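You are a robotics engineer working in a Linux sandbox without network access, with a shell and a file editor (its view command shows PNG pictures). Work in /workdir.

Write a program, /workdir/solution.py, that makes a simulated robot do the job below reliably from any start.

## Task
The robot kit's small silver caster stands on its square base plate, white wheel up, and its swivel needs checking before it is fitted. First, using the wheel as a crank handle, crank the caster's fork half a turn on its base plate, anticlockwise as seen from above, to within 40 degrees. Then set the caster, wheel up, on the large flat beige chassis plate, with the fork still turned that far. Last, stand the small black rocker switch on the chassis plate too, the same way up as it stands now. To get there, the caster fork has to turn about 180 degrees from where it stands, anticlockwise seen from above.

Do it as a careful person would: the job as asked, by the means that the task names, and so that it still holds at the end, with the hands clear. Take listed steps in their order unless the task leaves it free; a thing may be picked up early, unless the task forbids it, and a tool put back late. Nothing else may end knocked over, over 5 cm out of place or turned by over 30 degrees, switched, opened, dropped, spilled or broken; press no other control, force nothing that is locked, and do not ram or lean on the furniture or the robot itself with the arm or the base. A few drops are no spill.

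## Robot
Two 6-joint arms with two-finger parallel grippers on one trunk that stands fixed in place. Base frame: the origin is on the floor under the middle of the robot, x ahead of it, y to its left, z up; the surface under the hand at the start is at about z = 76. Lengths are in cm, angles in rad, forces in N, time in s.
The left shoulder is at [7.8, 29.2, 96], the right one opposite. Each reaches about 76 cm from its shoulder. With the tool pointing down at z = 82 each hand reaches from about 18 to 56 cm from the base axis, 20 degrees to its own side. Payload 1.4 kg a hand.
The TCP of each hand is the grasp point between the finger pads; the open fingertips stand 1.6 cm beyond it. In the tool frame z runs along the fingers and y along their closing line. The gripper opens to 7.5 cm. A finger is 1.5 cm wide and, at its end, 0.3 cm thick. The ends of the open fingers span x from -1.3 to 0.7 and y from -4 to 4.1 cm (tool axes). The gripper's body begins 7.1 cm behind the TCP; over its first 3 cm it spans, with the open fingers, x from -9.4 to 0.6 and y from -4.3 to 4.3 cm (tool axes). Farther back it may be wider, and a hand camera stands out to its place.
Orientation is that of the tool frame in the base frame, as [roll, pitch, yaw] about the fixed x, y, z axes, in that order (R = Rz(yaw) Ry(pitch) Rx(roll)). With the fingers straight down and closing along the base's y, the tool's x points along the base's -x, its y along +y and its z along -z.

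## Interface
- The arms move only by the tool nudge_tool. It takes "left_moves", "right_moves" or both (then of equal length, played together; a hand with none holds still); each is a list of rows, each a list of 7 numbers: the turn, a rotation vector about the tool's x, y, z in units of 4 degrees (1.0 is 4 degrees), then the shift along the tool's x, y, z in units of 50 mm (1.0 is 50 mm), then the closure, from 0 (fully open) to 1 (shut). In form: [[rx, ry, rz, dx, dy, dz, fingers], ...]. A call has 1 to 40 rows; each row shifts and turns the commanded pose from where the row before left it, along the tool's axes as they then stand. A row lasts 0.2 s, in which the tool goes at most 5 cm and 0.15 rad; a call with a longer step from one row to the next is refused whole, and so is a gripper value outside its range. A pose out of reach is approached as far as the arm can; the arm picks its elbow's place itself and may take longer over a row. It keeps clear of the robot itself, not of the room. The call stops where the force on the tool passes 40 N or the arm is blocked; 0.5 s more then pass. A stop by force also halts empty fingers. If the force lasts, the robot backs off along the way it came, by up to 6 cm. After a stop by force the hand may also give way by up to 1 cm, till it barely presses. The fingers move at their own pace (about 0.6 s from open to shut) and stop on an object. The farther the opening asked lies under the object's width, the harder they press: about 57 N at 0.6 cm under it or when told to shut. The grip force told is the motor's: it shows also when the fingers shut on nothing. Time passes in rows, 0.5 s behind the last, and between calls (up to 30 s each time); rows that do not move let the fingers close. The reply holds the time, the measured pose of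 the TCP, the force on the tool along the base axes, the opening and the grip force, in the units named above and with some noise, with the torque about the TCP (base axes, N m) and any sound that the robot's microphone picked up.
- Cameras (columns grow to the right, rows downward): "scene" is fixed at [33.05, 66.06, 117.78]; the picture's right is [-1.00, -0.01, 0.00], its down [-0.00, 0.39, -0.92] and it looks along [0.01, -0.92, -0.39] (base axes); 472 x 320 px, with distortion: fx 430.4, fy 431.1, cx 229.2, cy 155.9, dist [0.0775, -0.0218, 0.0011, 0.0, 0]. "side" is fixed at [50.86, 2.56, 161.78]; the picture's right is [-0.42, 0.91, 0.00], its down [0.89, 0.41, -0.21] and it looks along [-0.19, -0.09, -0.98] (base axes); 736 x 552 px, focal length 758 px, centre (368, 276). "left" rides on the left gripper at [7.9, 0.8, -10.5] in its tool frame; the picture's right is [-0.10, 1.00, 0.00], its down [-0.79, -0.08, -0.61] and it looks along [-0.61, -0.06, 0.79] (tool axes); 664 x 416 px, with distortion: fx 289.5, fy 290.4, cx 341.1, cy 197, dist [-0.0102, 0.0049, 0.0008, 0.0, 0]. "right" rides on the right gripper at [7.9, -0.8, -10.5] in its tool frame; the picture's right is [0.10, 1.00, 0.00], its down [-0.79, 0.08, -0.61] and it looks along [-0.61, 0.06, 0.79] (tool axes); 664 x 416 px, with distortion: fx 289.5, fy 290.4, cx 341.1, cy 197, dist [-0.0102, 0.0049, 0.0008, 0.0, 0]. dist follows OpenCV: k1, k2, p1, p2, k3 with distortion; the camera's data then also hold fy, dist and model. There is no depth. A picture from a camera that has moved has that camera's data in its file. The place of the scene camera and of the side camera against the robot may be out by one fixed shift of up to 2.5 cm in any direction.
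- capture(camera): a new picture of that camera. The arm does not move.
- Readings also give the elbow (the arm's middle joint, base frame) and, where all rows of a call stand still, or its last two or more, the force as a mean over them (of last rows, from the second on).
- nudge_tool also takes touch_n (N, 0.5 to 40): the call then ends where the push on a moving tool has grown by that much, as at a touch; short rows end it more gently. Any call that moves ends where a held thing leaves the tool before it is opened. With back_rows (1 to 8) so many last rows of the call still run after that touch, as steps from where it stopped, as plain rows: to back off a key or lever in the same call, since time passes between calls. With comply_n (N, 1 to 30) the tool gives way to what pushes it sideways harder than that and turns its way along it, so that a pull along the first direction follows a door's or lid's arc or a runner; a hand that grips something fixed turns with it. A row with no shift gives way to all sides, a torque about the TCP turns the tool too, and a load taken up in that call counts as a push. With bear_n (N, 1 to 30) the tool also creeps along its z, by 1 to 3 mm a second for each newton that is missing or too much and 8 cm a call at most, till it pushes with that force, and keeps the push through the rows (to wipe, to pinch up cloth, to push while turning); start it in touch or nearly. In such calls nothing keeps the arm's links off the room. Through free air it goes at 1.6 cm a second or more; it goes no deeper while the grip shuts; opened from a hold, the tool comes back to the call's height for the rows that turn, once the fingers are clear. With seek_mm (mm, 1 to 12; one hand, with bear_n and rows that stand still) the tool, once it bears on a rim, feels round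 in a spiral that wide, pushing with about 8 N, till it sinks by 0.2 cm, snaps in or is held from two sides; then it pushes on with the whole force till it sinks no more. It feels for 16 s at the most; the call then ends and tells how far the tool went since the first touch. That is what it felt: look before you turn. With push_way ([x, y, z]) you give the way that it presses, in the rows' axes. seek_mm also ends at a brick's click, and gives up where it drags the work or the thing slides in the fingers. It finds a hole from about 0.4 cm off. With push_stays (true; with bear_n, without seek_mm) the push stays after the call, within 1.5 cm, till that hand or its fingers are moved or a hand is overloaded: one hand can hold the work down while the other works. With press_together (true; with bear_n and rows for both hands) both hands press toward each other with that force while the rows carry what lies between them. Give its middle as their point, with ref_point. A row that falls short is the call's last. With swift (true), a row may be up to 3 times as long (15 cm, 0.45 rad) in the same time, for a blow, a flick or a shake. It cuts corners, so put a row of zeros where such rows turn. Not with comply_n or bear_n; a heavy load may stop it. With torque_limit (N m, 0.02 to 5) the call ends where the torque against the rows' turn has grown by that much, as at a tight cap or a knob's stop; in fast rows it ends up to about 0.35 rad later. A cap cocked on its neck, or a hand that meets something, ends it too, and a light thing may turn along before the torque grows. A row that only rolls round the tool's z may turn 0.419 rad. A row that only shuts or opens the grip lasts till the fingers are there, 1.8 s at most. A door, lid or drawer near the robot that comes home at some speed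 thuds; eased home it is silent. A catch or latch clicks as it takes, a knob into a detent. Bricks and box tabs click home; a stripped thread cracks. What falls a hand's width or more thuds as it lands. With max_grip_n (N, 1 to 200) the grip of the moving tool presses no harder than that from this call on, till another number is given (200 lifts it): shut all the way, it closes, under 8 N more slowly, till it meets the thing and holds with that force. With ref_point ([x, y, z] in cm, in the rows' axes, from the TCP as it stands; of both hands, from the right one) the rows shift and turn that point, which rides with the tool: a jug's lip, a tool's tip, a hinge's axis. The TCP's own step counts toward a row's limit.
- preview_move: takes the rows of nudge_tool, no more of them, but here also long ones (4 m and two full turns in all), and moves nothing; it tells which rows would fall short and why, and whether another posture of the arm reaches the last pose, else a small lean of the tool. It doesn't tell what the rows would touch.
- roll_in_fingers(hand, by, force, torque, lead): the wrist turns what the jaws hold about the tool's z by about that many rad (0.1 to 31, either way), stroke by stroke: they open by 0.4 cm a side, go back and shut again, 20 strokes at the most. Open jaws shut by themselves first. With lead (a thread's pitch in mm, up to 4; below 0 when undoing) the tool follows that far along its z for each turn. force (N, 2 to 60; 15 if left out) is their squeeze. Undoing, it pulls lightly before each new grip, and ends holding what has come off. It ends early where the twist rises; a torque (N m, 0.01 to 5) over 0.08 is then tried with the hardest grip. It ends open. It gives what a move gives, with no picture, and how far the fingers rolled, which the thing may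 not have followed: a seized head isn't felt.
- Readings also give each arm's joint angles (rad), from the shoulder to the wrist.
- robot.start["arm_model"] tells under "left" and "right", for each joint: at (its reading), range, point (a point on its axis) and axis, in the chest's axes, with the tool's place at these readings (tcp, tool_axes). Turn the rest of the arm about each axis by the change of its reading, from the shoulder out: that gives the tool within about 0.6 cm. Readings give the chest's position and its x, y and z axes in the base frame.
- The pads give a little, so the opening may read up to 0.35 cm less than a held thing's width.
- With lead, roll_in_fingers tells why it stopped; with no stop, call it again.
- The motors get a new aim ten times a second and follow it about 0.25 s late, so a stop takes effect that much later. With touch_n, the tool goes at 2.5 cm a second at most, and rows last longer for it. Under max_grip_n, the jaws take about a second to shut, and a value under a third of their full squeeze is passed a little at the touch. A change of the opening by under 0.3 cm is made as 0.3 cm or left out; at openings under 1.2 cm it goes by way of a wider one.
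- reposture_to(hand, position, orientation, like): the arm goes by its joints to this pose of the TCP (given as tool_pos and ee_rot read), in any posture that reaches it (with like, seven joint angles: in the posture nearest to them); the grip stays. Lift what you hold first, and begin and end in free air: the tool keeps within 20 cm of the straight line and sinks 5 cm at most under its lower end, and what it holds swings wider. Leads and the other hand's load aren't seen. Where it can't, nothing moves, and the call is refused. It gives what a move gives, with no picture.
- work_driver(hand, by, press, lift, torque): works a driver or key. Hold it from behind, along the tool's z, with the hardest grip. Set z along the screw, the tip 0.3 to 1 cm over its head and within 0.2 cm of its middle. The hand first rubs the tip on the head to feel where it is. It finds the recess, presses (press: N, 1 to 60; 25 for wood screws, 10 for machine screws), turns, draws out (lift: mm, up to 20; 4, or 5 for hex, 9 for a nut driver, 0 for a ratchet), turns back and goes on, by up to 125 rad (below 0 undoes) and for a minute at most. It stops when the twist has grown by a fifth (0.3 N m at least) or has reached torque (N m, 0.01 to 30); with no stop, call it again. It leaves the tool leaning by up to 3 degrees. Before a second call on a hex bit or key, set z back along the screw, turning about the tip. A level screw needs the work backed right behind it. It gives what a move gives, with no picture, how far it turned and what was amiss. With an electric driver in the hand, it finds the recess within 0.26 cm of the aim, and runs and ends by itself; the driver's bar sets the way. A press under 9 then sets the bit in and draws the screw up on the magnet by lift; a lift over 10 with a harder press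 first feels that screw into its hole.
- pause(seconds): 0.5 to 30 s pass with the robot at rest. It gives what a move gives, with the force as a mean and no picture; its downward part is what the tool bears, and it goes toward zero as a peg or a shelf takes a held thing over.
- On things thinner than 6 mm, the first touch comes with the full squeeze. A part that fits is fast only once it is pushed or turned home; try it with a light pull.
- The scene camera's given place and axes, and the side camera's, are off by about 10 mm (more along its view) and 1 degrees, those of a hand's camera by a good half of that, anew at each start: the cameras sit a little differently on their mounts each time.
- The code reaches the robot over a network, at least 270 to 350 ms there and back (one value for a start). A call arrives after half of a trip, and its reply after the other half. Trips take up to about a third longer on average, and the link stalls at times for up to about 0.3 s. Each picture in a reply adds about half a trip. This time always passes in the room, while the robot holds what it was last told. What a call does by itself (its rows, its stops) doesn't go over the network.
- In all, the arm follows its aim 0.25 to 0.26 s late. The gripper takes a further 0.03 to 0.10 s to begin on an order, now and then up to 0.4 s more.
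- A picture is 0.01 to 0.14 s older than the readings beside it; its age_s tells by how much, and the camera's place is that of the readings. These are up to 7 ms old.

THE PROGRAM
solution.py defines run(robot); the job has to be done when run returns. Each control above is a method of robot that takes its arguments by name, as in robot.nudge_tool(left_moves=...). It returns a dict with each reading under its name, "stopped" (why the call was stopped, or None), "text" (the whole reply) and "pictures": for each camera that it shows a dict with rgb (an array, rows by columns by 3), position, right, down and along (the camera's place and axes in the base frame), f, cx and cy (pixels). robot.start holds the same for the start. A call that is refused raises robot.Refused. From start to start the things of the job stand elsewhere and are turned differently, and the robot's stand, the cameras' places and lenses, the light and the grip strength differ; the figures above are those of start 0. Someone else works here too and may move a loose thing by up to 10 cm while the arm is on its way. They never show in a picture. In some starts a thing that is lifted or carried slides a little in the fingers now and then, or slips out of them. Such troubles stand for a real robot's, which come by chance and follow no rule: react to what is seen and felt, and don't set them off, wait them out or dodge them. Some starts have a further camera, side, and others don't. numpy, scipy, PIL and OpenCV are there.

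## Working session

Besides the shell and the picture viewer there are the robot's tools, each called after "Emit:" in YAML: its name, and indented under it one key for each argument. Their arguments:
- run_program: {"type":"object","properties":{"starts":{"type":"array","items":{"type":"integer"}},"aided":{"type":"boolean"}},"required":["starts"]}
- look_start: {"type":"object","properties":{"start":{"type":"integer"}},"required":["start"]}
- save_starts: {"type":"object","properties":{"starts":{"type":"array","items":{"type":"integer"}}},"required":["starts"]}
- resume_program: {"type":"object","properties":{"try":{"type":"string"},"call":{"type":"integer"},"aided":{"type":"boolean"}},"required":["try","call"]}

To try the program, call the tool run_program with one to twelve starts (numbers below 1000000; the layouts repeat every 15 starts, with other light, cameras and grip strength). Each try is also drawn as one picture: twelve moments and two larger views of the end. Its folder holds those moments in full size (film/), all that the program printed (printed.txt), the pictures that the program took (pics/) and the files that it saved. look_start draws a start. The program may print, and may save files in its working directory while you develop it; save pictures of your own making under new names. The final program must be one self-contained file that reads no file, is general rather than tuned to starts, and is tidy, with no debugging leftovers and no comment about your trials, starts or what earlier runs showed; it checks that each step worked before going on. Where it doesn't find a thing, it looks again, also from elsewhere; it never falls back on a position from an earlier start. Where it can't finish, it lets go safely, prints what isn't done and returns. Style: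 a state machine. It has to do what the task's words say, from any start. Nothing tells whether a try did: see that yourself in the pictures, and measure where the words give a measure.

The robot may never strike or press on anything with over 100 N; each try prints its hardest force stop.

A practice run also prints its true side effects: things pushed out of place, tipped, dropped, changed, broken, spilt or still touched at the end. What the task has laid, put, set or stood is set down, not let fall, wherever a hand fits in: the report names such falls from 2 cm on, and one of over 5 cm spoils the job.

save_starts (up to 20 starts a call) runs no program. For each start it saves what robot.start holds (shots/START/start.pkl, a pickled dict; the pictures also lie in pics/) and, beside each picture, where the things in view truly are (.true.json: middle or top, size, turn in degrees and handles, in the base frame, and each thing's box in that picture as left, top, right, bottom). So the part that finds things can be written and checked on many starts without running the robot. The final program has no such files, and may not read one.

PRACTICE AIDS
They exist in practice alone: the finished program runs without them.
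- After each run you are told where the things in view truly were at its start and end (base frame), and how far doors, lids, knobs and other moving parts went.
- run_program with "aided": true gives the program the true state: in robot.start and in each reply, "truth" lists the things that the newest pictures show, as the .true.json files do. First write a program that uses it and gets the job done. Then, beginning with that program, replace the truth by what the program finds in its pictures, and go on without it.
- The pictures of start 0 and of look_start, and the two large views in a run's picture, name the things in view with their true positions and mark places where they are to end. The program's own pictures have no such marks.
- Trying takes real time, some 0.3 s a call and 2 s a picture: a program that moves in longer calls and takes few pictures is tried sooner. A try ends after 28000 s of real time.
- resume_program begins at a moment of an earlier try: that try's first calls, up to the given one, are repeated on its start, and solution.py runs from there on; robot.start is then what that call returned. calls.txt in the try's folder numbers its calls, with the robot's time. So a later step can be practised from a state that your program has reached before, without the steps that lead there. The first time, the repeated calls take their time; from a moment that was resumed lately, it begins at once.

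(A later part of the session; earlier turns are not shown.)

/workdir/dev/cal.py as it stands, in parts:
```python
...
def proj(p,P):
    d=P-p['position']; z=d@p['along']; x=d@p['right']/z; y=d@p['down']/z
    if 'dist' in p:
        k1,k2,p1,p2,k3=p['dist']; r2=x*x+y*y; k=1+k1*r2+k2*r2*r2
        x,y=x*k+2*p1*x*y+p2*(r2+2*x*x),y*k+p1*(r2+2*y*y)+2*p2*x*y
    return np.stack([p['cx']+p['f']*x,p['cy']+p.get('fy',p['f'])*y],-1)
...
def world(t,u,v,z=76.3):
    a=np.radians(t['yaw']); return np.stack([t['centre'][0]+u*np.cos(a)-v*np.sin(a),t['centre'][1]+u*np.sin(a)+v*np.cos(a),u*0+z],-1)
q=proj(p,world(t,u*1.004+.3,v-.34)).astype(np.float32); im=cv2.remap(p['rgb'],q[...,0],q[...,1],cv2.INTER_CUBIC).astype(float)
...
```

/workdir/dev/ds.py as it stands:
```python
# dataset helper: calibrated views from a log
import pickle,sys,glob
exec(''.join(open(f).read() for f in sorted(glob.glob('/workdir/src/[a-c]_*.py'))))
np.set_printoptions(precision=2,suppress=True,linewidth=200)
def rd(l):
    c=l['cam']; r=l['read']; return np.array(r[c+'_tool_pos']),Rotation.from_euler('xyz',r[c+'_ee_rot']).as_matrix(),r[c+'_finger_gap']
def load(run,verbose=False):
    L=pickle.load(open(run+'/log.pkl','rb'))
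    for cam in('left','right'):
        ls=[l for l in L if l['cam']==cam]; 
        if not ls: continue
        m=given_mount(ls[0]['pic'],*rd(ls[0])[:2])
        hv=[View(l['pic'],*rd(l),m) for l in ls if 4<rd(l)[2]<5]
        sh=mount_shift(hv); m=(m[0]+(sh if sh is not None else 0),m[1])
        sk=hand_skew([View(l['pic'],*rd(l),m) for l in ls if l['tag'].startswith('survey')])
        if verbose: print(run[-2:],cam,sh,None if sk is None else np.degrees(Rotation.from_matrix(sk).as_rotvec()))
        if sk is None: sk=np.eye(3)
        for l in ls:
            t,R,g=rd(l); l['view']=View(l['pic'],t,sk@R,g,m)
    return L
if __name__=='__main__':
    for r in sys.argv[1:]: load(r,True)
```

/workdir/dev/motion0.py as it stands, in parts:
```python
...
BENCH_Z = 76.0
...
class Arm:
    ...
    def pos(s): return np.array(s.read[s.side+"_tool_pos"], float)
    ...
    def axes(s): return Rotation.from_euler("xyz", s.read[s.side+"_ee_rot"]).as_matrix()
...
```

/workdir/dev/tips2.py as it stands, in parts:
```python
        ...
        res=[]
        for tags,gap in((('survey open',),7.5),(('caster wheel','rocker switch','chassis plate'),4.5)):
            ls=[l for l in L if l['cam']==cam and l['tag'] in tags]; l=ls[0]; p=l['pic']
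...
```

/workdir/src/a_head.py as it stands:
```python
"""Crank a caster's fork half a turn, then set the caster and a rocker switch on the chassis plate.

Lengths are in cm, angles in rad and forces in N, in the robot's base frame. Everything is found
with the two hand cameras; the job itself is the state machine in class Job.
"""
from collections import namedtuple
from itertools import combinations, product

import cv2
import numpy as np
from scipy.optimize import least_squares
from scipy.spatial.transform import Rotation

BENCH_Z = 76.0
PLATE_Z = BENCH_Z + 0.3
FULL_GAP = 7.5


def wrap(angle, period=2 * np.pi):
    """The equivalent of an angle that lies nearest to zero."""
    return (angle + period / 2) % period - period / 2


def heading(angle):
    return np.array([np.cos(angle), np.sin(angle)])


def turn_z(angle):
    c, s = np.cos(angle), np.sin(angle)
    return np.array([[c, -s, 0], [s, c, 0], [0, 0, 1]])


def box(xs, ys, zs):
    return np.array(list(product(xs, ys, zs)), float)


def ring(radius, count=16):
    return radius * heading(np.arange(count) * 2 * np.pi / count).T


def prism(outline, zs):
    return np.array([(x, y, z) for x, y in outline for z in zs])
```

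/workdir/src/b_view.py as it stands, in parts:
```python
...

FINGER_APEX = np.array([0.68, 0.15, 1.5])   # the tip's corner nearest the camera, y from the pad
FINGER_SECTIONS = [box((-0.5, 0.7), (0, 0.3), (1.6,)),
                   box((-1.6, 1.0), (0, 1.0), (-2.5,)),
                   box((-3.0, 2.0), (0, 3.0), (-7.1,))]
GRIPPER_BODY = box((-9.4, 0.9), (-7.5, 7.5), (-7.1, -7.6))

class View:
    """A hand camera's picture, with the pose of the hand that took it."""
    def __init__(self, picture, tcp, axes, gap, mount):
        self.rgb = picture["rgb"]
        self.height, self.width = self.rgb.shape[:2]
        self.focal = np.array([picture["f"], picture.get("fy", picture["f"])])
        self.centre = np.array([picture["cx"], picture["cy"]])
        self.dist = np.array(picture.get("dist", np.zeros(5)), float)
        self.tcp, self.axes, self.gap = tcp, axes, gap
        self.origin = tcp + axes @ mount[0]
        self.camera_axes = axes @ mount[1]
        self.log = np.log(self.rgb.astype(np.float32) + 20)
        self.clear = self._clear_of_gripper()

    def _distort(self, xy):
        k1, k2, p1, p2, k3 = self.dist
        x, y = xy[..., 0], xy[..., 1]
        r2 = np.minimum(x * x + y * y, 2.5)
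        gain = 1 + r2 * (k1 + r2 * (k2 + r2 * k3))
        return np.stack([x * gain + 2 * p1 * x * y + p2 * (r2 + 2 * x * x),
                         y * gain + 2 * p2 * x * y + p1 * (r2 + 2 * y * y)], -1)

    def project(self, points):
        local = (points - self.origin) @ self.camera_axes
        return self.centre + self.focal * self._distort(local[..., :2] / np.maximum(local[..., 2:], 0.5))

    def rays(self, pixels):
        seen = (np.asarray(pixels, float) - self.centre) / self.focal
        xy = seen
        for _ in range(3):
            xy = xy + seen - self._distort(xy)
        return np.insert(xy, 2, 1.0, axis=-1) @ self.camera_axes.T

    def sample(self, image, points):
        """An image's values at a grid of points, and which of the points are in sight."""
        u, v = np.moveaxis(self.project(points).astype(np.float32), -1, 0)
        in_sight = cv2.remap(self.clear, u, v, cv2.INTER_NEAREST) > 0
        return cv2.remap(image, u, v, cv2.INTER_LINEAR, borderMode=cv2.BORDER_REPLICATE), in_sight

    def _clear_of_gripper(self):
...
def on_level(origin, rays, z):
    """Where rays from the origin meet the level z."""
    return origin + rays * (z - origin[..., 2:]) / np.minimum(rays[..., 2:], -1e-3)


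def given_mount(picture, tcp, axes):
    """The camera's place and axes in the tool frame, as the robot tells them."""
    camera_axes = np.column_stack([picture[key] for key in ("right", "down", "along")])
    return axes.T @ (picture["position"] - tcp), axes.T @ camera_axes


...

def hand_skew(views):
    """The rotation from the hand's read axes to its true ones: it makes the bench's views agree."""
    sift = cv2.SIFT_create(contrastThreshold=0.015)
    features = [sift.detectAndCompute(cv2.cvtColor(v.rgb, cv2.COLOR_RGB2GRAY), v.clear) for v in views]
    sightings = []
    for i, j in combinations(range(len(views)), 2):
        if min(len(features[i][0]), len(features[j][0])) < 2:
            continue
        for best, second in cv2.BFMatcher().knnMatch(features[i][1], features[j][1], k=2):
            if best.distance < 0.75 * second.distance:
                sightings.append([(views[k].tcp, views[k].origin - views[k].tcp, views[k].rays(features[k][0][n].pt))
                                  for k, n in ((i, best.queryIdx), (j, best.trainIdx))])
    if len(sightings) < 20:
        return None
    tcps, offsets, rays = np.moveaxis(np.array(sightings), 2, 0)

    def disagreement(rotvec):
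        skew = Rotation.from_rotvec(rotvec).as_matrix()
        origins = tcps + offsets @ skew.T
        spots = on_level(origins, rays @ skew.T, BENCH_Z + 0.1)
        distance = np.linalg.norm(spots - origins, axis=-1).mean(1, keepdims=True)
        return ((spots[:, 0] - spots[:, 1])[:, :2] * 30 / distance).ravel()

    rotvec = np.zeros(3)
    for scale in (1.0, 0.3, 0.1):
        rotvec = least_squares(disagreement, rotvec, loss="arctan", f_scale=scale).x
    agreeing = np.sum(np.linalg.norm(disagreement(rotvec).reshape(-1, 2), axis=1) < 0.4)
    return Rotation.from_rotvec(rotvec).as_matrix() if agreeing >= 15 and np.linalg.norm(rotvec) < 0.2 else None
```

```bash
cd /workdir; python - <<'E'
import re
s=open('src/b_view.py').read()
i=s.index('def hand_skew')
s=s[:i]+'''def hand_skew(views):
    """The rotation from the hand's read axes to its true ones, found by making the views agree
    on the bench's grain; None if unsure. Each view's place is allowed to be a little off."""
    sift = cv2.SIFT_create(contrastThreshold=0.015)
    features = [sift.detectAndCompute(cv2.cvtColor(v.rgb, cv2.COLOR_RGB2GRAY), v.clear) for v in views]
    pairs, rays = [], []
    for i, j in combinations([k for k, found in enumerate(features) if len(found[0]) > 1], 2):
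        for best, second in cv2.BFMatcher().knnMatch(features[i][1], features[j][1], k=2):
            if best.distance < 0.75 * second.distance:
                pairs.append((i, j))
                rays.append([views[i].rays(features[i][0][best.queryIdx].pt),
                             views[j].rays(features[j][0][best.trainIdx].pt)])
    if len(pairs) < 60:
        return None
    pairs, rays = np.array(pairs), np.array(rays)
    tcps, origins = np.array([v.tcp for v in views]), np.array([v.origin for v in views])

    def gaps(x):
        skew = Rotation.from_rotvec(x[:3]).as_matrix()
        cameras = (tcps + (origins - tcps) @ skew.T + 0.5 * x[3:].reshape(-1, 3))[pairs]
        spots = on_level(cameras, rays @ skew.T, BENCH_Z + 0.1)
        distance = np.linalg.norm(spots - cameras, axis=-1).mean(1, keepdims=True)
        return (spots[:, 0] - spots[:, 1])[:, :2] * (30 / distance) ** 2

    x = np.zeros(3 + 3 * len(views))
    for scale in np.repeat((1.5, 0.5, 0.2, 0.1), 2):
        weights = 1 / (1 + (np.linalg.norm(gaps(x), axis=1, keepdims=True) / scale) ** 2)
        weights *= 50 / np.linalg.norm(weights)
        x = least_squares(lambda y: np.append(gaps(y) * weights, y[3:]), x).x
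    agreeing = np.sum(np.linalg.norm(gaps(x), axis=1) < 0.3)
    return Rotation.from_rotvec(x[:3]).as_matrix() if agreeing > 40 and np.linalg.norm(x[:3]) < 0.17 else None

'''
open('src/b_view.py','w').write(s)
E
cat > dev/t_mask.py <<'E'
import sys; sys.path.insert(0,'dev')
from ds import *
L=load('runs/006_start22'); ims=[]
for i in(0,1,2,8):
    v=L[i]['view']; im=(255*(v.rgb[...,::-1]/255.)**.6).astype(np.uint8).copy()
    cs,_=cv2.findContours(v.clear,cv2.RETR_LIST,cv2.CHAIN_APPROX_NONE); cv2.drawContours(im,cs,-1,(0,255,0),1); ims.append(im[100:])
top=np.vstack([np.hstack(ims[:2]),np.hstack(ims[2:])])
ims=[]
for s,i in [(21,4),(21,5),(21,11),(22,8),(23,4),(25,4),(26,5),(28,11)]:
    l=pickle.load(open(f'runs/006_start{s}/log.pkl','rb'))[i]; v=View(l['pic'],*rd(l),given_mount(l['pic'],*rd(l)[:2]))
    u=v.project(np.array(l['truth']['rocker switch']['centre']))
    im=cv2.getRectSubPix(l['pic']['rgb'][:,:,::-1].copy(),(83,83),tuple(u)); im=(255*(im/255.)**.55).astype(np.uint8)
    ims.append(cv2.resize(im,None,fx=4,fy=4,interpolation=cv2.INTER_CUBIC))
cv2.imwrite('v/a.png',np.vstack([top,np.hstack(ims[:4]),np.hstack(ims[4:])]))
E
python dev/t_mask.py
```

```text
(no output)
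```

View /workdir/v/a.png

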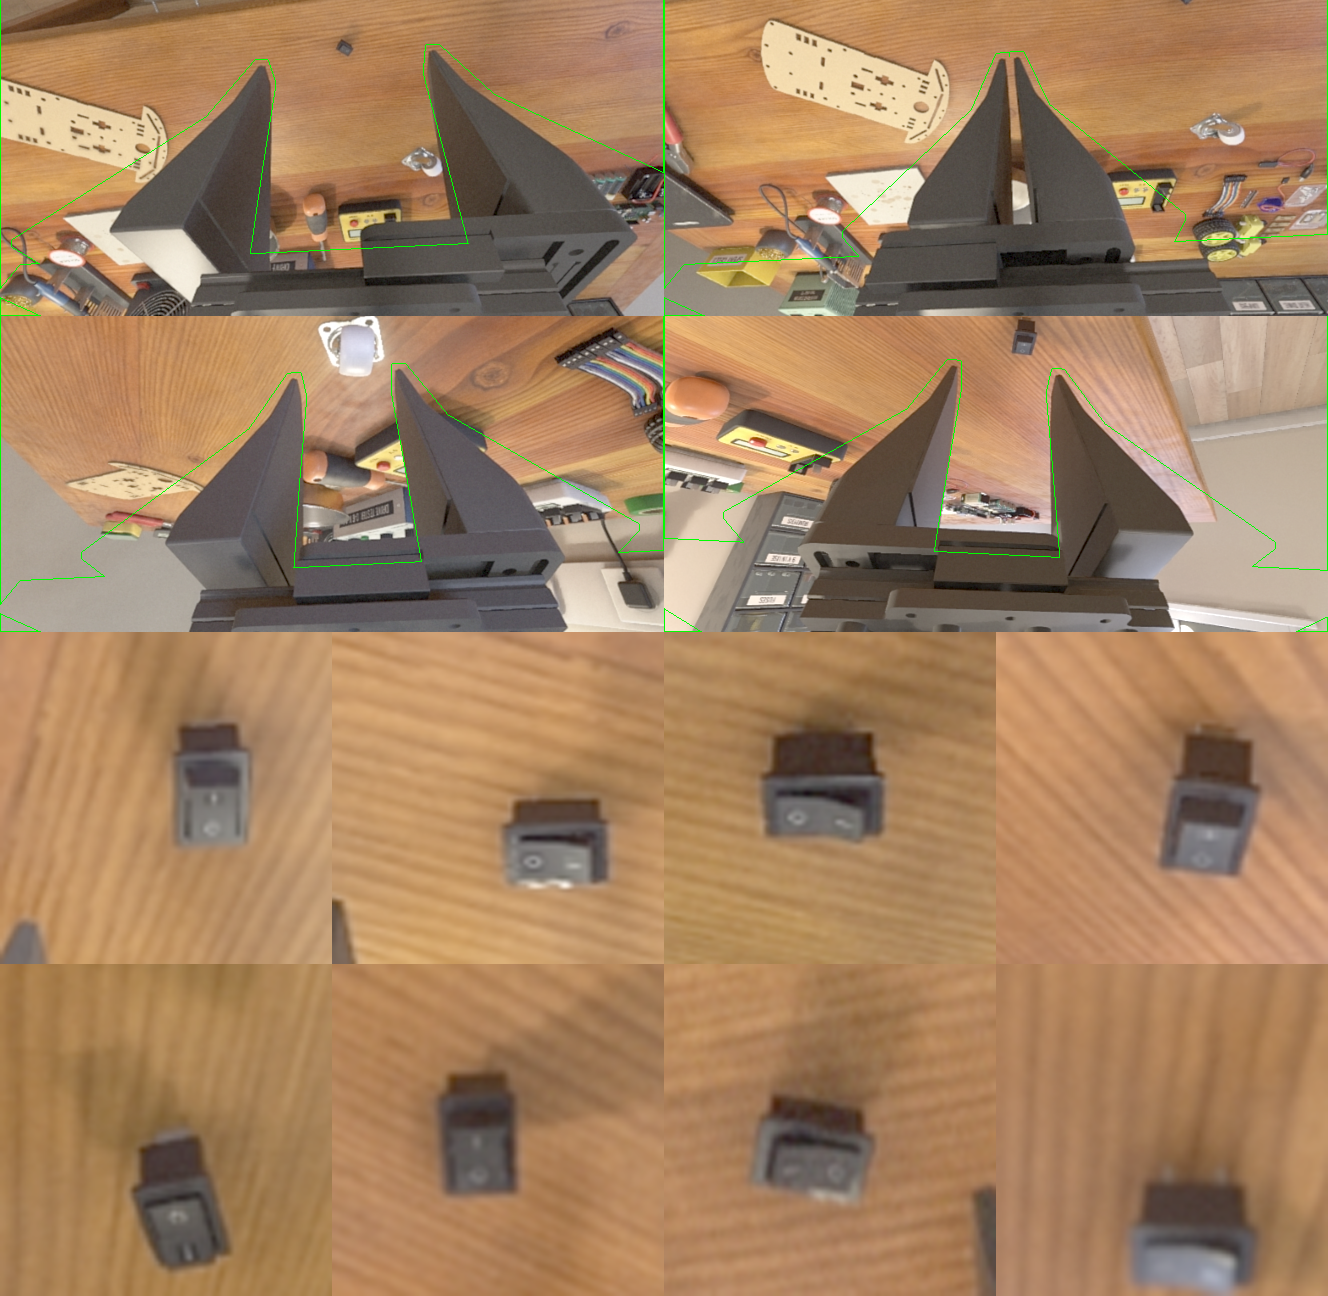

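```bash
cd /workdir; python - <<'E'
s=open('src/b_view.py').read()
s=s.replace('''box((-1.6, 1.0), (0, 1.0), (-2.5,)),
                   box((-3.0, 2.0), (0, 3.0), (-7.1,))]
GRIPPER_BODY = box((-9.4, 0.9), (-7.5, 7.5), (-7.1, -7.6))''','''box((-2.5, 1.0), (0, 1.15), (-2.5,)),
                   box((-6.0, 1.1), (0, 2.6), (-6.3,))]
GRIPPER_BODY = box((-9.4, 1.0), (-6.5, 6.5), (-6.0, -9.5))''')
open('src/b_view.py','w').write(s)
E
cat > dev/t_base.py <<'E'
import sys; sys.path.insert(0,'dev')
from ds import *
import os
D=[]
for run in sorted(glob.glob('runs/00[68]_*')):
    L=load(run)
    for i,l in enumerate(L):
        if '008' in run: l['truth']=L[-1]['truth']
        l['id']=run[-2:]+':'+str(i); l['run']=run; l['view'].log=None; del l['pic']; D.append(l)
pickle.dump(D,open('dev/D.pkl','wb'))
ims=[]
for l in D:
    if l['tag']!='caster wheel': continue
    v=l['view']; t=l['truth']['caster']; u,w=np.meshgrid(np.arange(-2.75,2.75,.025),np.arange(-2.75,2.75,.025))
    P=np.stack([u,w,u*0],-1)@turn_z(np.radians(t['yaw'])).T+[*t['centre'][:2],76.1]
    im,_=v.sample(v.rgb,P); im=im[...,::-1].copy()
    for k in range(-2,3): cv2.line(im,(110+40*k,0),(110+40*k,8),(0,255,0)); cv2.line(im,(0,110+40*k),(8,110+40*k),(0,255,0))
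    cv2.putText(im,l['id'],(10,215),0,.4,(0,255,0)); ims.append(im)
while len(ims)%6: ims.append(ims[0]*0)
cv2.imwrite('v/a.png',np.vstack([np.hstack(ims[i:i+6]) for i in range(0,len(ims),6)]))
E
python dev/t_base.py
```

```text
(no output)
```

View /workdir/v/a.png

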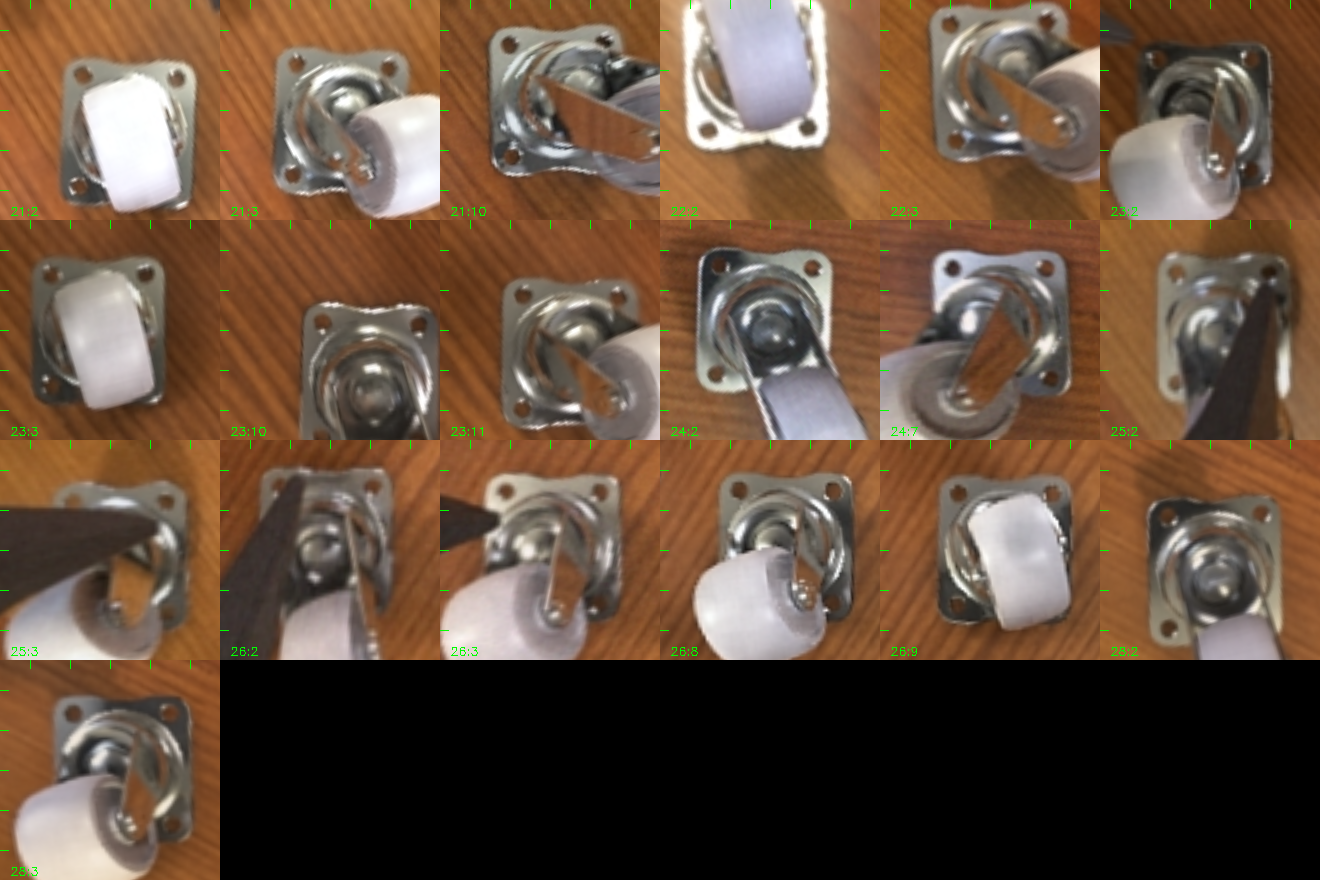

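```bash
cd /workdir; python - <<'E'
s=open('src/b_view.py').read()
s=s.replace('''        self.log = np.log(self.rgb.astype(np.float32) + 20)
        self.clear = self._clear_of_gripper()
''','''        self.clear = self._clear_of_gripper()

    @cached_property
    def colours(self):
        """Per pixel: how foreign it is to bench and plate (0 to 1), its lightness, how much it
        looks like the bench's wood and how much like the plate."""
        rgb = self.rgb.astype(np.float32)
        red, green, blue = np.moveaxis(np.log(rgb + 20), -1, 0)
        chroma, warmth = rgb[..., 0] - rgb[..., 2], red - blue
        foreign = np.minimum(ramp(chroma / self._background(chroma), 0.75, 0.2),
                             ramp(warmth / self._background(100 * warmth) * 100, 0.95, 0.65))
        wood = ramp(red - green, 0.22, 0.32) * ramp(green - blue, 0.02, 0.12)
        wood_green = np.average(green, weights=wood * self.clear + 1e-6)
        beige = (1 - wood) * ramp(green - wood_green, 0.15, 0.4) * ramp(warmth, 0.15, 0.3)
        return np.dstack([foreign, green, wood, beige]).astype(np.float32)

    def _background(self, image):
        typical = max(np.percentile(image[self.clear > 0], 75), 10)
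        filled = np.clip(np.where(self.clear, image, typical), 0.5 * typical, 255).astype(np.uint8)
        return cv2.resize(cv2.medianBlur(filled[::4, ::4].copy(), 51), (self.width, self.height))
''')
s=s.replace('''FINGER_APEX =''','''FOREIGN, LIGHTNESS, WOOD, BEIGE = range(4)   # the channels of View.colours
FINGER_APEX =''',1)
open('src/b_view.py','w').write(s)
s=open('src/a_head.py').read()
s=s.replace('from itertools','from functools import cached_property\nfrom itertools')
s=s.replace('def heading','''def ramp(value, zero, one):
    return np.clip((value - zero) / (one - zero), 0, 1)


def heading''')
open('src/a_head.py','w').write(s)
E
python dev/t_base.py
cat > dev/t_col.py <<'E'
import sys; sys.path.insert(0,'dev')
from ds import *
import cal
D={l['id']:l for l in pickle.load(open('dev/D.pkl','rb'))}
rows=[]
for k in sys.argv[1:]:
    v=D[k]['view']; c=v.colours
    f=lambda x:cv2.cvtColor((np.where(v.clear,x,.3)*255).astype(np.uint8),cv2.COLOR_GRAY2BGR)
    wb=(np.dstack([c[...,3],c[...,3],c[...,2]*.7+c[...,3]*.3])*255*v.clear[...,None]).astype(np.uint8)
    rows.append(np.hstack([v.rgb[...,::-1],f(c[...,0]),wb])[:330])
cv2.imwrite('v/a.png',cv2.resize(np.vstack(rows),None,fx=.8,fy=.8,interpolation=cv2.INTER_AREA))
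u,w=np.meshgrid(np.arange(-11.5,11.5,.025),np.arange(-8,8,.025)); q=cal.proj(cal.p,cal.world(cal.t,u*1.004+.3,w-.34)).astype(np.float32); im=cv2.remap(cal.p['rgb'],q[...,0],q[...,1],cv2.INTER_CUBIC)[...,::-1].copy()
for k in range(-10,11,2): cv2.putText(im,str(k),(int(460+40*k)-5,12),0,.45,(0,255,0)); cv2.line(im,(460+40*k,15),(460+40*k,640),(0,200,0))
for k in range(-6,7,2): cv2.putText(im,str(k),(0,320+40*k),0,.45,(0,255,0)); cv2.line(im,(15,320+40*k),(920,320+40*k),(0,200,0))
cv2.imwrite('v/b.png',im)
E
python dev/t_col.py 30:2 42:2 32:5 25:6
```

```text
(no output)
```

View /workdir/v/a.png

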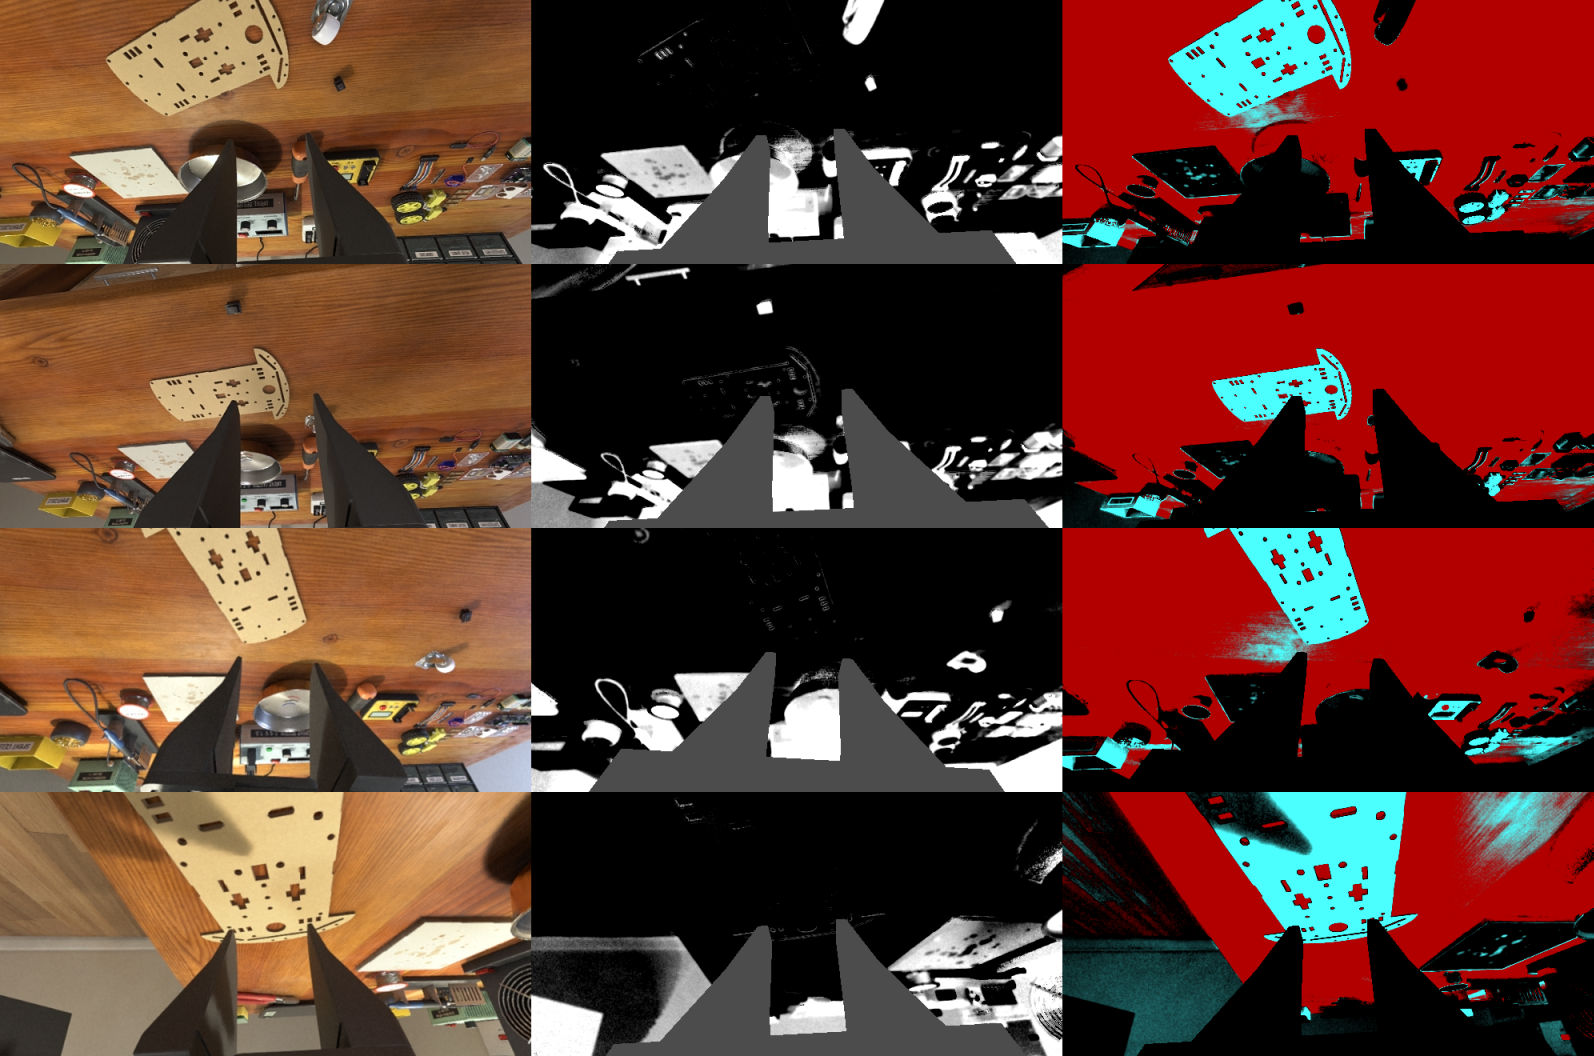

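View /workdir/v/b.png

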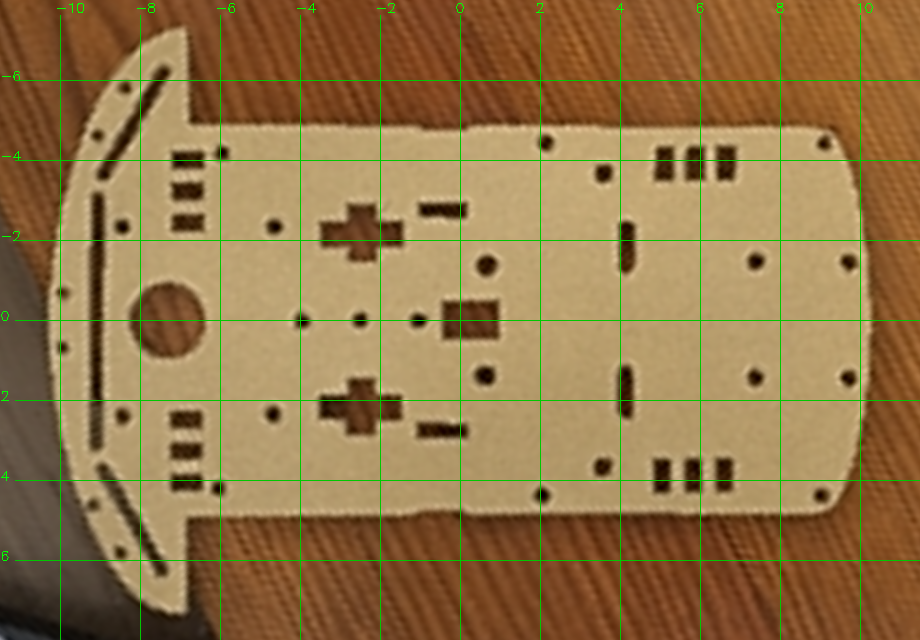

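```bash
cd /workdir; cat > src/c_find.py <<'E'

# ---------------------------------------------------------------- finding things

MAP_STEP = 0.25
MAP_XY = np.stack(np.meshgrid(np.arange(24, 80, MAP_STEP), np.arange(-42, 42, MAP_STEP)), -1)

Sighting = namedtuple("Sighting", "pos angles misfit")   # pos is the middle of the thing's foot
PlatePose = namedtuple("PlatePose", "xy yaw")


def mirrored(half_outline):
    return np.array(half_outline + [(x, -y) for x, y in reversed(half_outline)], float)


class Caster:
    """The caster's shape. Its angles are the wheel's bearing from the pivot and the base's yaw."""
    name = "caster"
    radius, height, detail = 2.7, 3.2, 10
    TRAIL, AXLE_HEIGHT = 1.5, 2.0
    BASE = mirrored([(-1.68, 1.45), (-1.57, 1.72), (-1.3, 1.83), (-0.75, 1.8), (-0.25, 1.65),
                     (0.25, 1.65), (0.75, 1.8), (1.3, 1.83), (1.57, 1.72), (1.68, 1.45)])
    HOLES = [prism(ring(0.2, 8) + corner, (0.1,)) for corner in product((-1.18, 1.18), (-1.38, 1.38))]
    SWIVEL = np.vstack([prism(ring(1.45), (0.2,)), prism(ring(1.15), (0.65,))])
    WHEEL = np.vstack([prism(ring(1.2), (-0.4, 0.4)),
                       prism(ring(1.1), (-0.78, 0.78))])[:, (0, 2, 1)] + (TRAIL, 0, AXLE_HEIGHT)
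    CHEEK = np.array([(-0.7, 0.9, 0.7), (0.7, 0.9, 0.7), (1.8, 0.9, 1.85), (1.7, 0.9, 2.25), (1.3, 0.9, 2.3)])
    trial_angles = np.radians(list(product(range(0, 360, 30), range(0, 180, 30))))

    @classmethod
    def parts(cls, angles, to_camera):
        """Points, whether they are a convex solid's, and the shades to paint, from back to front."""
        fork, base = turn_z(angles[0]), turn_z(angles[1])
        near = np.array([1, np.copysign(1, to_camera @ fork[:, 1]), 1])
        return ([(prism(cls.BASE, (z,)) @ base.T, False, (1, 0)) for z in (0.03, 0.13)]
                + [(hole @ base.T, True, (0.15, 0)) for hole in cls.HOLES]
                + [(cls.SWIVEL, True, (0.9, 0)),
                   (cls.CHEEK * near * (1, -1, 1) @ fork.T, True, (0.8, 0)),
                   (cls.WHEEL @ fork.T, True, (1, 1)),
                   (cls.CHEEK * near @ fork.T, True, (0.4, 0))])


class Switch:
    """The rocker switch's shape. Its one angle is the bearing of its long side."""
    name = "switch"
    radius, height, detail = 1.1, 1.65, 20
    SOLIDS = [box((-0.65, 0.65), (-0.45, 0.45), (0.4, 1.25)),
              box((-0.78, 0.78), (-0.53, 0.53), (1.25, 1.4)),
              box((-0.55, 0.55), (-0.35, 0.35), (1.4, 1.6))]
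    trial_angles = np.radians(np.arange(0, 180, 30))[:, None]

    @classmethod
    def parts(cls, angles, to_camera):
        return [(solid @ turn_z(angles[0]).T, True, (1, 0)) for solid in cls.SOLIDS]


def descend(residuals, x, steps, rounds=12):
    """Gauss-Newton with fixed difference steps, for residuals that come from painted shapes."""
    current = residuals(x)
    for _ in range(rounds):
        slopes = np.column_stack([(residuals(x + step) - residuals(x - step)) / 2 for step in np.diag(steps)])
        change = np.clip(np.linalg.lstsq(slopes, -current, rcond=None)[0], -6, 6) * steps
        trials = [(residuals(x + gain * change), x + gain * change) for gain in (0.5, 1, 2)]
        better, moved = min(trials, key=lambda trial: trial[0] @ trial[0])
        if better @ better > 0.998 * (current @ current):
            break
        current, x = better, moved
    return x, current


class Patch:
    """The piece of a view round one spot, to which a thing's painted shape is compared."""
    OVERSAMPLE = 3

    def __init__(self, view, shape, pos, slack):
        self.view, self.shape, self.pos = view, shape, np.array(pos, float)
        middle = self.pos + (0, 0, shape.height / 2)
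        per_cm = view.focal[0] / max((middle - view.origin) @ view.camera_axes[:, 2], 5.0)
        self.zoom = min(shape.detail / per_cm, 2.0)
        self.per_cm = per_cm * self.zoom
        self.size = 2 * int((1.35 * shape.radius + 0.3 + slack) * self.per_cm)
        self.corner = view.project(middle) - self.size / 2 / self.zoom
        warp = np.column_stack([np.eye(2) / self.zoom, self.corner])
        flags = cv2.INTER_LINEAR | cv2.WARP_INVERSE_MAP
        colours = cv2.GaussianBlur(view.colours, (0, 0), 0.45 / min(self.zoom, 1))
        colours = cv2.warpAffine(colours, warp, (self.size,) * 2, flags=flags, borderMode=cv2.BORDER_REPLICATE)
        self.clear = cv2.warpAffine(view.clear, warp, (self.size,) * 2, flags=flags).astype(np.float32)
        self.foreign, self.lightness = colours[..., FOREIGN], colours[..., LIGHTNESS]

    def paint(self, pos, angles):
        """Two pictures of the thing at this pose: its foreignness and its wheel."""
        parts = self.shape.parts(angles, self.view.origin - pos)
        pixels = (self.view.project(pos + np.vstack([part[0] for part in parts])) - self.corner) * self.zoom
        pixels = np.round(((pixels + 0.5) * self.OVERSAMPLE - 0.5) * 16).astype(np.int32)
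        canvas = np.zeros((self.size * self.OVERSAMPLE,) * 2 + (2,), np.uint8)
        for points, convex, shades in parts:
            outline, pixels = pixels[:len(points)], pixels[len(points):]
            cv2.fillPoly(canvas, [cv2.convexHull(outline) if convex else outline],
                         [255.0 * shade for shade in shades], shift=4)
        small = cv2.resize(canvas, (self.size,) * 2, interpolation=cv2.INTER_AREA).astype(np.float32) / 255
        return cv2.split(cv2.GaussianBlur(small, (0, 0), 0.8 * max(self.zoom, 1)))

    def residuals(self, x):
        """Outline, then lightness (bench, body and wheel each at a level of its own), then height."""
        body, wheel = self.paint(x[:3], x[3:])
        layers = np.stack([np.ones_like(body), body, wheel], -1).reshape(-1, 3) * self.clear.reshape(-1, 1)
        lightness = (self.lightness * self.clear).ravel()
        levels = np.linalg.solve(layers.T @ layers + np.eye(3), layers.T @ lightness + (lightness.mean(), 0, 0))
        return np.concatenate([((body - self.foreign) * self.clear).ravel(),
                               0.7 * (layers @ levels - lightness), [4 * (x[2] - self.pos[2])]])

    def slide(self, angles):
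        """The pose at these angles whose outline fits best."""
        body, _ = self.paint(self.pos, angles)
        shifts = cv2.filter2D(self.clear, -1, body * body, borderType=cv2.BORDER_CONSTANT) \
            - 2 * cv2.filter2D(self.foreign * self.clear, -1, body, borderType=cv2.BORDER_CONSTANT)
        shift = np.array(cv2.minMaxLoc(shifts)[2]) - self.size // 2
        middle = self.pos + (0, 0, self.shape.height / 2)
        ray = self.view.rays(self.view.project(middle) + shift / self.zoom)
        return np.array([*on_level(self.view.origin, ray, middle[2])[:2], self.pos[2], *angles])

    def fit(self):
        starts = sorted((self.slide(angles) for angles in self.shape.trial_angles),
                        key=lambda x: np.sum(self.residuals(x) ** 2))
        steps = np.array([0.5, 0.5, 0.5] + [0.6 / self.shape.radius] * (len(starts[0]) - 3)) / self.per_cm
        x, _ = min((descend(self.residuals, start, steps) for start in starts[:5]), key=lambda fit: fit[1] @ fit[1])
        body, _ = self.paint(x[:3], x[3:])
        close = cv2.dilate((body > 0.3).astype(np.uint8), np.ones((3, 3)), iterations=int(0.6 * self.per_cm))
        wrong = np.sum(((body - self.foreign) * self.clear * close) ** 2)
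        hidden = np.sum((body * (1 - self.clear)) ** 2)
        return Sighting(x[:3], x[3:], (wrong + 0.4 * hidden) / max(np.sum(body ** 2), 1e-3) if body.any() else 1.0)


def top_view(views, z):
    """The views' colours laid out from above at level z, and how well each place is seen (0 to 1)."""
    points = np.insert(MAP_XY, 2, z, axis=-1)
    total, weight = 0.0, 0.0
    for view in views:
        colours, in_sight = view.sample(view.colours, points)
        steepness = (view.origin[2] - z) / np.linalg.norm(points - view.origin, axis=-1)
        trust = in_sight * ramp(steepness, 0.15, 0.7) ** 2
        total, weight = total + colours * trust[..., None], weight + trust
    return (total / (weight[..., None] + 1e-6)).astype(np.float32), np.minimum(4 * weight, 1).astype(np.float32)


def find_thing(views, shape, level, allowed, tries):
    """Fit a shape to the likeliest blobs within the allowed part of the map; best sighting first."""
    colours, seen = top_view(views, level + shape.height / 2)
    inner, outer = (cv2.GaussianBlur(colours[..., FOREIGN], (0, 0), k * shape.radius / MAP_STEP) for k in (0.45, 1.3))
    score = (inner - 1.3 * outer) * allowed * (seen > 0.02)
    sightings = []
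    for _ in range(tries):
        if score.max() < 0.06:
            break
        spot = np.append(MAP_XY[np.unravel_index(score.argmax(), score.shape)], level)
        score[np.linalg.norm(MAP_XY - spot[:2], axis=-1) < 1.5 * shape.radius] = 0
        nearest = sorted(views, key=lambda view: np.linalg.norm(view.origin - spot) / (0.01 + sight(view, shape, spot) ** 4))
        fits = [Patch(view, shape, spot, slack=1.0).fit() for view in nearest[:2]]
        sightings.append(min(fits, key=lambda fit: fit.misfit)._replace(misfit=np.mean([f.misfit for f in fits])))
    return sorted(sightings, key=lambda sighting: sighting.misfit)


def sight(view, shape, pos):
    """The share of the room round a thing that a view shows."""
    points = pos + prism(np.vstack([ring(shape.radius + 0.3), ring(shape.radius / 2)]), (0, shape.height))
    return view.sample(view.clear, points[None])[1].mean()


PLATE_OUTLINE = mirrored([(-10.3, 0.0), (-10.0, 2.8), (-9.3, 5.0), (-8.3, 6.6), (-6.9, 7.3), (-6.9, 4.85),
                          (9.3, 4.85), (9.9, 3.4), (10.3, 0.0)])
PLATE_HOLES = [ring(0.95) + (-7.35, 0)] + [
    box((u - du, u + du), (side * v - dv, side * v + dv), (0,))[(0, 1, 3, 2), :2]
    for u, v, du, dv in ((0.27, 0, 0.7, 0.5), (-2.5, 2.15, 1.0, 0.33), (-2.5, 2.15, 0.35, 0.68),
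                         (4.15, 1.83, 0.18, 0.62), (-9.1, 0, 0.13, 3.1))
    for side in (-1, 1)]


def plate_template(yaw):
    """A map of the plate about its middle: 1 on it, -1 in its holes and in a band round it."""
    half = int(14 / MAP_STEP)
    template = np.zeros((2 * half + 1,) * 2, np.uint8)
    for outline, shade in [(PLATE_OUTLINE, 1)] + [(hole, 0) for hole in PLATE_HOLES]:
        pixels = (outline @ turn_z(yaw)[:2, :2].T / MAP_STEP + half) * 16
        cv2.fillPoly(template, [pixels.round().astype(np.int32)], shade, shift=4)
    band = cv2.distanceTransform(1 - template, cv2.DIST_L2, 3) < 2.0 / MAP_STEP
    return 2 * template.astype(np.float32) - band


def find_plate(views, expected=None):
    """The plate's pose, or None. If it is known to be near somewhere, that settles close calls."""
    colours, seen = top_view(views, PLATE_Z)
    evidence = (colours[..., BEIGE] - colours[..., WOOD]) * seen

    def best_at(yaw):
        template = plate_template(yaw)
        score = cv2.filter2D(evidence, -1, template, borderType=cv2.BORDER_CONSTANT) / np.abs(template).sum()
        if expected is not None:
            moved = np.linalg.norm(MAP_XY - expected.xy, axis=-1) + 5 * abs(wrap(yaw - expected.yaw))
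            score = score - 0.02 * ramp(moved, 0.5, 4.0)
        cell = np.unravel_index(score.argmax(), score.shape)
        return score[cell], yaw, cell

    _, yaw, _ = max(best_at(yaw) for yaw in np.radians(np.arange(0, 360, 5)))
    score, yaw, cell = max(best_at(yaw + turn) for turn in np.radians(np.arange(-4, 5)))
    area = np.abs(plate_template(yaw))
    in_sight = cv2.filter2D(seen, -1, area / area.sum(), borderType=cv2.BORDER_CONSTANT)[cell]
    PLATE_LOG.append((score, in_sight))
    return PlatePose(MAP_XY[cell], yaw) if in_sight > 0.25 and score > 0.55 * in_sight else None

PLATE_LOG = []
E
cat > dev/t_fit.py <<'E'
import sys,time; sys.path.insert(0,'dev')
from ds import *
D=pickle.load(open('dev/D.pkl','rb')); ims=[]; E=[]
what=sys.argv[1]; shape=Caster if what=='c' else Switch
for l in D:
    if l['tag']!=('caster wheel' if what=='c' else 'rocker switch'): continue
    v=l['view']; T=l['truth']; t=T['caster' if what=='c' else 'rocker switch']; c=np.array([*t['centre'][:2],76.])
    t0=time.time(); S=find_thing([v],shape,76.,np.linalg.norm(MAP_XY-c[:2],axis=-1)<13,2); dt=time.time()-t0
    if not S: print(l['id'],'none'); continue
    s=S[0]
    if what=='c': ax=T['caster wheel']['axis']; d=np.array(T['caster wheel']['centre'])-c; al=np.arctan2(d[1],d[0]); al+=wrap(np.arctan2(ax[0],-ax[1])-al,np.pi); ea=[wrap(s.angles[0]-al),wrap(s.angles[1]-np.radians(t['yaw']),np.pi)]
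    else: ea=[wrap(s.angles[0]-np.radians(t['yaw']),np.pi)]
    lean=np.degrees(np.arccos(-v.axes[2,2])); E.append([*(s.pos-c),*np.degrees(ea)])
    print(l['id'],'lean %2.0f'%lean,s.pos-c,np.degrees(ea).round(0),'mis',np.round([x.misfit for x in S],2),'%.1fs'%dt)
    p=Patch(v,shape,s.pos,0); b,w=p.paint(s.pos,s.angles)
    im=np.dstack([p.foreign,b,p.foreign])*(.4+.6*p.clear[...,None]); ims.append(cv2.resize((im*255).astype(np.uint8),(150,150),interpolation=cv2.INTER_CUBIC)); cv2.putText(ims[-1],l['id'],(2,12),0,.4,(0,255,255))
print(np.median(E,0),np.median(np.abs(E),0))
while len(ims)%9: ims.append(ims[0]*0)
cv2.imwrite('v/a.png' if what=='c' else 'v/b.png',np.vstack([np.hstack(ims[i:i+9]) for i in range(0,len(ims),9)]))
E
python dev/t_fit.py c; python dev/t_fit.py s; python -c "
import cv2,numpy as np
cv2.imwrite('v/a.png',np.vstack([cv2.imread('v/a.png'),cv2.imread('v/b.png')]))"
```

```text
21:2 lean  4 [ 0.09  0.63 -0.19] [2. 2.] mis [0.01 0.01] 0.8s
21:3 lean  4 [ 0.09  0.44 -0.02] [-21.   2.] mis [0.02 0.03] 0.8s
21:10 lean 36 [ 0.18 -0.1   0.13] [-5. -2.] mis [0.05 0.05] 0.8s
22:2 lean 20 [ 0.08 -0.31  0.74] [-7. -2.] mis [0.03 0.7 ] 0.7s
22:3 lean 20 [ 0.26 -0.42  0.63] [-6. -3.] mis [0.05 0.72] 0.7s
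23:2 lean  1 [-0.21 -0.01 -0.02] [ 1. -0.] mis [0.02 0.34] 0.7s
23:3 lean  1 [-0.17 -0.26 -0.18] [-0.  0.] mis [0.01 0.19] 0.9s
23:10 lean 21 [0.07 1.39 0.28] [2. 1.] mis [0.05 0.27] 0.9s
23:11 lean 14 [-0.07  0.78  0.14] [-3.  1.] mis [0.03 0.44] 0.8s
24:2 lean 17 [-5.8  -2.42 -0.02] [ 68. -72.] mis [0.   0.02] 0.7s
24:7 lean 31 [-0.16 -0.28  0.05] [-0. -2.] mis [0.07 0.07] 0.8s
25:2 lean  1 [-0.4  -0.17  0.06] [-156.   -0.] mis [0.19 0.26] 0.7s
25:3 lean  1 [-0.09 -0.3   0.03] [ 2. -0.] mis [0.18 0.45] 0.7s
26:2 lean  2 [ 0.17  0.08 -0.04] [ 1. -1.] mis [0.1  0.35] 1.0s
26:3 lean  2 [-0.03  0.07  0.01] [2. 1.] mis [0.05 1.  ] 0.7s
26:8 lean  2 [-0.31  0.26  0.04] [5. 0.] mis [0.03 0.4 ] 0.7s
26:9 lean  2 [-0.23  0.31 -0.18] [2. 0.] mis [0.01] 0.4s
28:2 lean  9 [ 0.35 -0.32  0.06] [-4. -1.] mis [0.02 0.4 ] 0.7s
28:3 lean 11 [-0.19 -0.31  0.04] [-2. -0.] mis [0.04 0.36] 0.7s
[-0.07 -0.1   0.04 -0.07 -0.19] [0.17 0.31 0.06 2.33 0.91]
21:4 lean  9 [ 0.09  0.64 -0.08] [1.] mis [0.01 0.82] 0.4s
21:5 lean  4 [ 0.52  0.55 -0.58] [2.] mis [0.03 1.22] 0.3s
21:11 lean 21 [ 0.6  -0.01 -0.41] [-3.] mis [0.02 0.71] 0.5s
21:12 lean 41 [-0.82  7.37  1.06] [65.] mis [0.93 1.26] 0.3s
22:4 lean  6 [-0.12 -0.74 -0.2 ] [-4.] mis [0.04 0.68] 0.3s
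22:5 lean  6 [-0.63 -1.13  0.12] [-2.] mis [0.03 0.87] 0.3s
22:8 lean 25 [-0.28  0.86  0.11] [-1.] mis [0.04 0.43] 0.3s
23:4 lean 20 [-0.18 -0.72 -0.12] [-3.] mis [0.04 0.86] 0.3s
23:5 lean 20 [ 0.62 -0.34 -0.45] [1.] mis [0.03 0.55] 0.3s
23:12 lean 24 [ 0.74  0.93 -0.34] [4.] mis [0.03 1.87] 0.3s
24:3 lean 16 [-0.04  0.42 -0.14] [3.] mis [0.03 0.42] 0.3s
24:4 lean 17 [-0.04  0.51  0.12] [7.] mis [0.1  0.86] 0.3s
24:8 lean  1 [-0.13 -0.49 -0.05] [0.] mis [0.02 0.51] 0.4s
24:9 lean  1 [ 0.2  -0.16 -0.36] [1.] mis [0.07 0.88] 0.4s
25:4 lean  1 [-0.07 -0.16 -0.23] [-1.] mis [0.05 0.39] 0.3s
25:5 lean  1 [-0.33 -0.25 -0.01] [-3.] mis [0.03 0.84] 0.4s
25:10 lean  8 [-0.05  1.09 -0.03] [1.] mis [0.05 0.42] 0.3s
25:11 lean  4 [-0.47  1.36  0.12] [-0.] mis [0.01 1.28] 0.4s
26:4 lean  2 [ 0.16  0.05 -0.1 ] [2.] mis [0.02 1.34] 0.3s
26:5 lean  2 [ 0.29  0.19 -0.26] [3.] mis [0.03 1.11] 0.4s
26:10 lean  2 [-0.27  0.32 -0.37] [-2.] mis [0.04 0.85] 0.3s
26:11 lean  2 [-0.22  0.23 -0.14] [-0.] mis [0.04 1.26] 0.4s
27:2 lean 10 [-0.27  0.2  -0.55] [1.] mis [0.02 1.32] 0.3s
27:3 lean 10 [ 0.45  0.47 -0.7 ] [-0.] mis [0.04 0.42] 0.3s
27:6 lean  1 [-0.83 16.34  0.19] [-46.] mis [0.   0.04] 0.3s
27:7 lean  1 [-0.68  0.14 -0.68] [2.] mis [0.04 1.89] 0.3s
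28:4 lean  2 [ 0.03 -0.45 -0.46] [-1.] mis [0.04 0.34] 0.3s
28:5 lean  2 [ 0.11 -0.85 -0.2 ] [-3.] mis [0.02 1.46] 0.3s
28:10 lean 21 [ 0.3   0.37 -0.31] [3.] mis [0.02 0.45] 0.3s
28:11 lean 19 [-0.1   0.59  0.18] [0.] mis [0.03 0.45] 0.4s
[-0.06  0.21 -0.17  0.2 ] [0.27 0.48 0.2  1.68]
```

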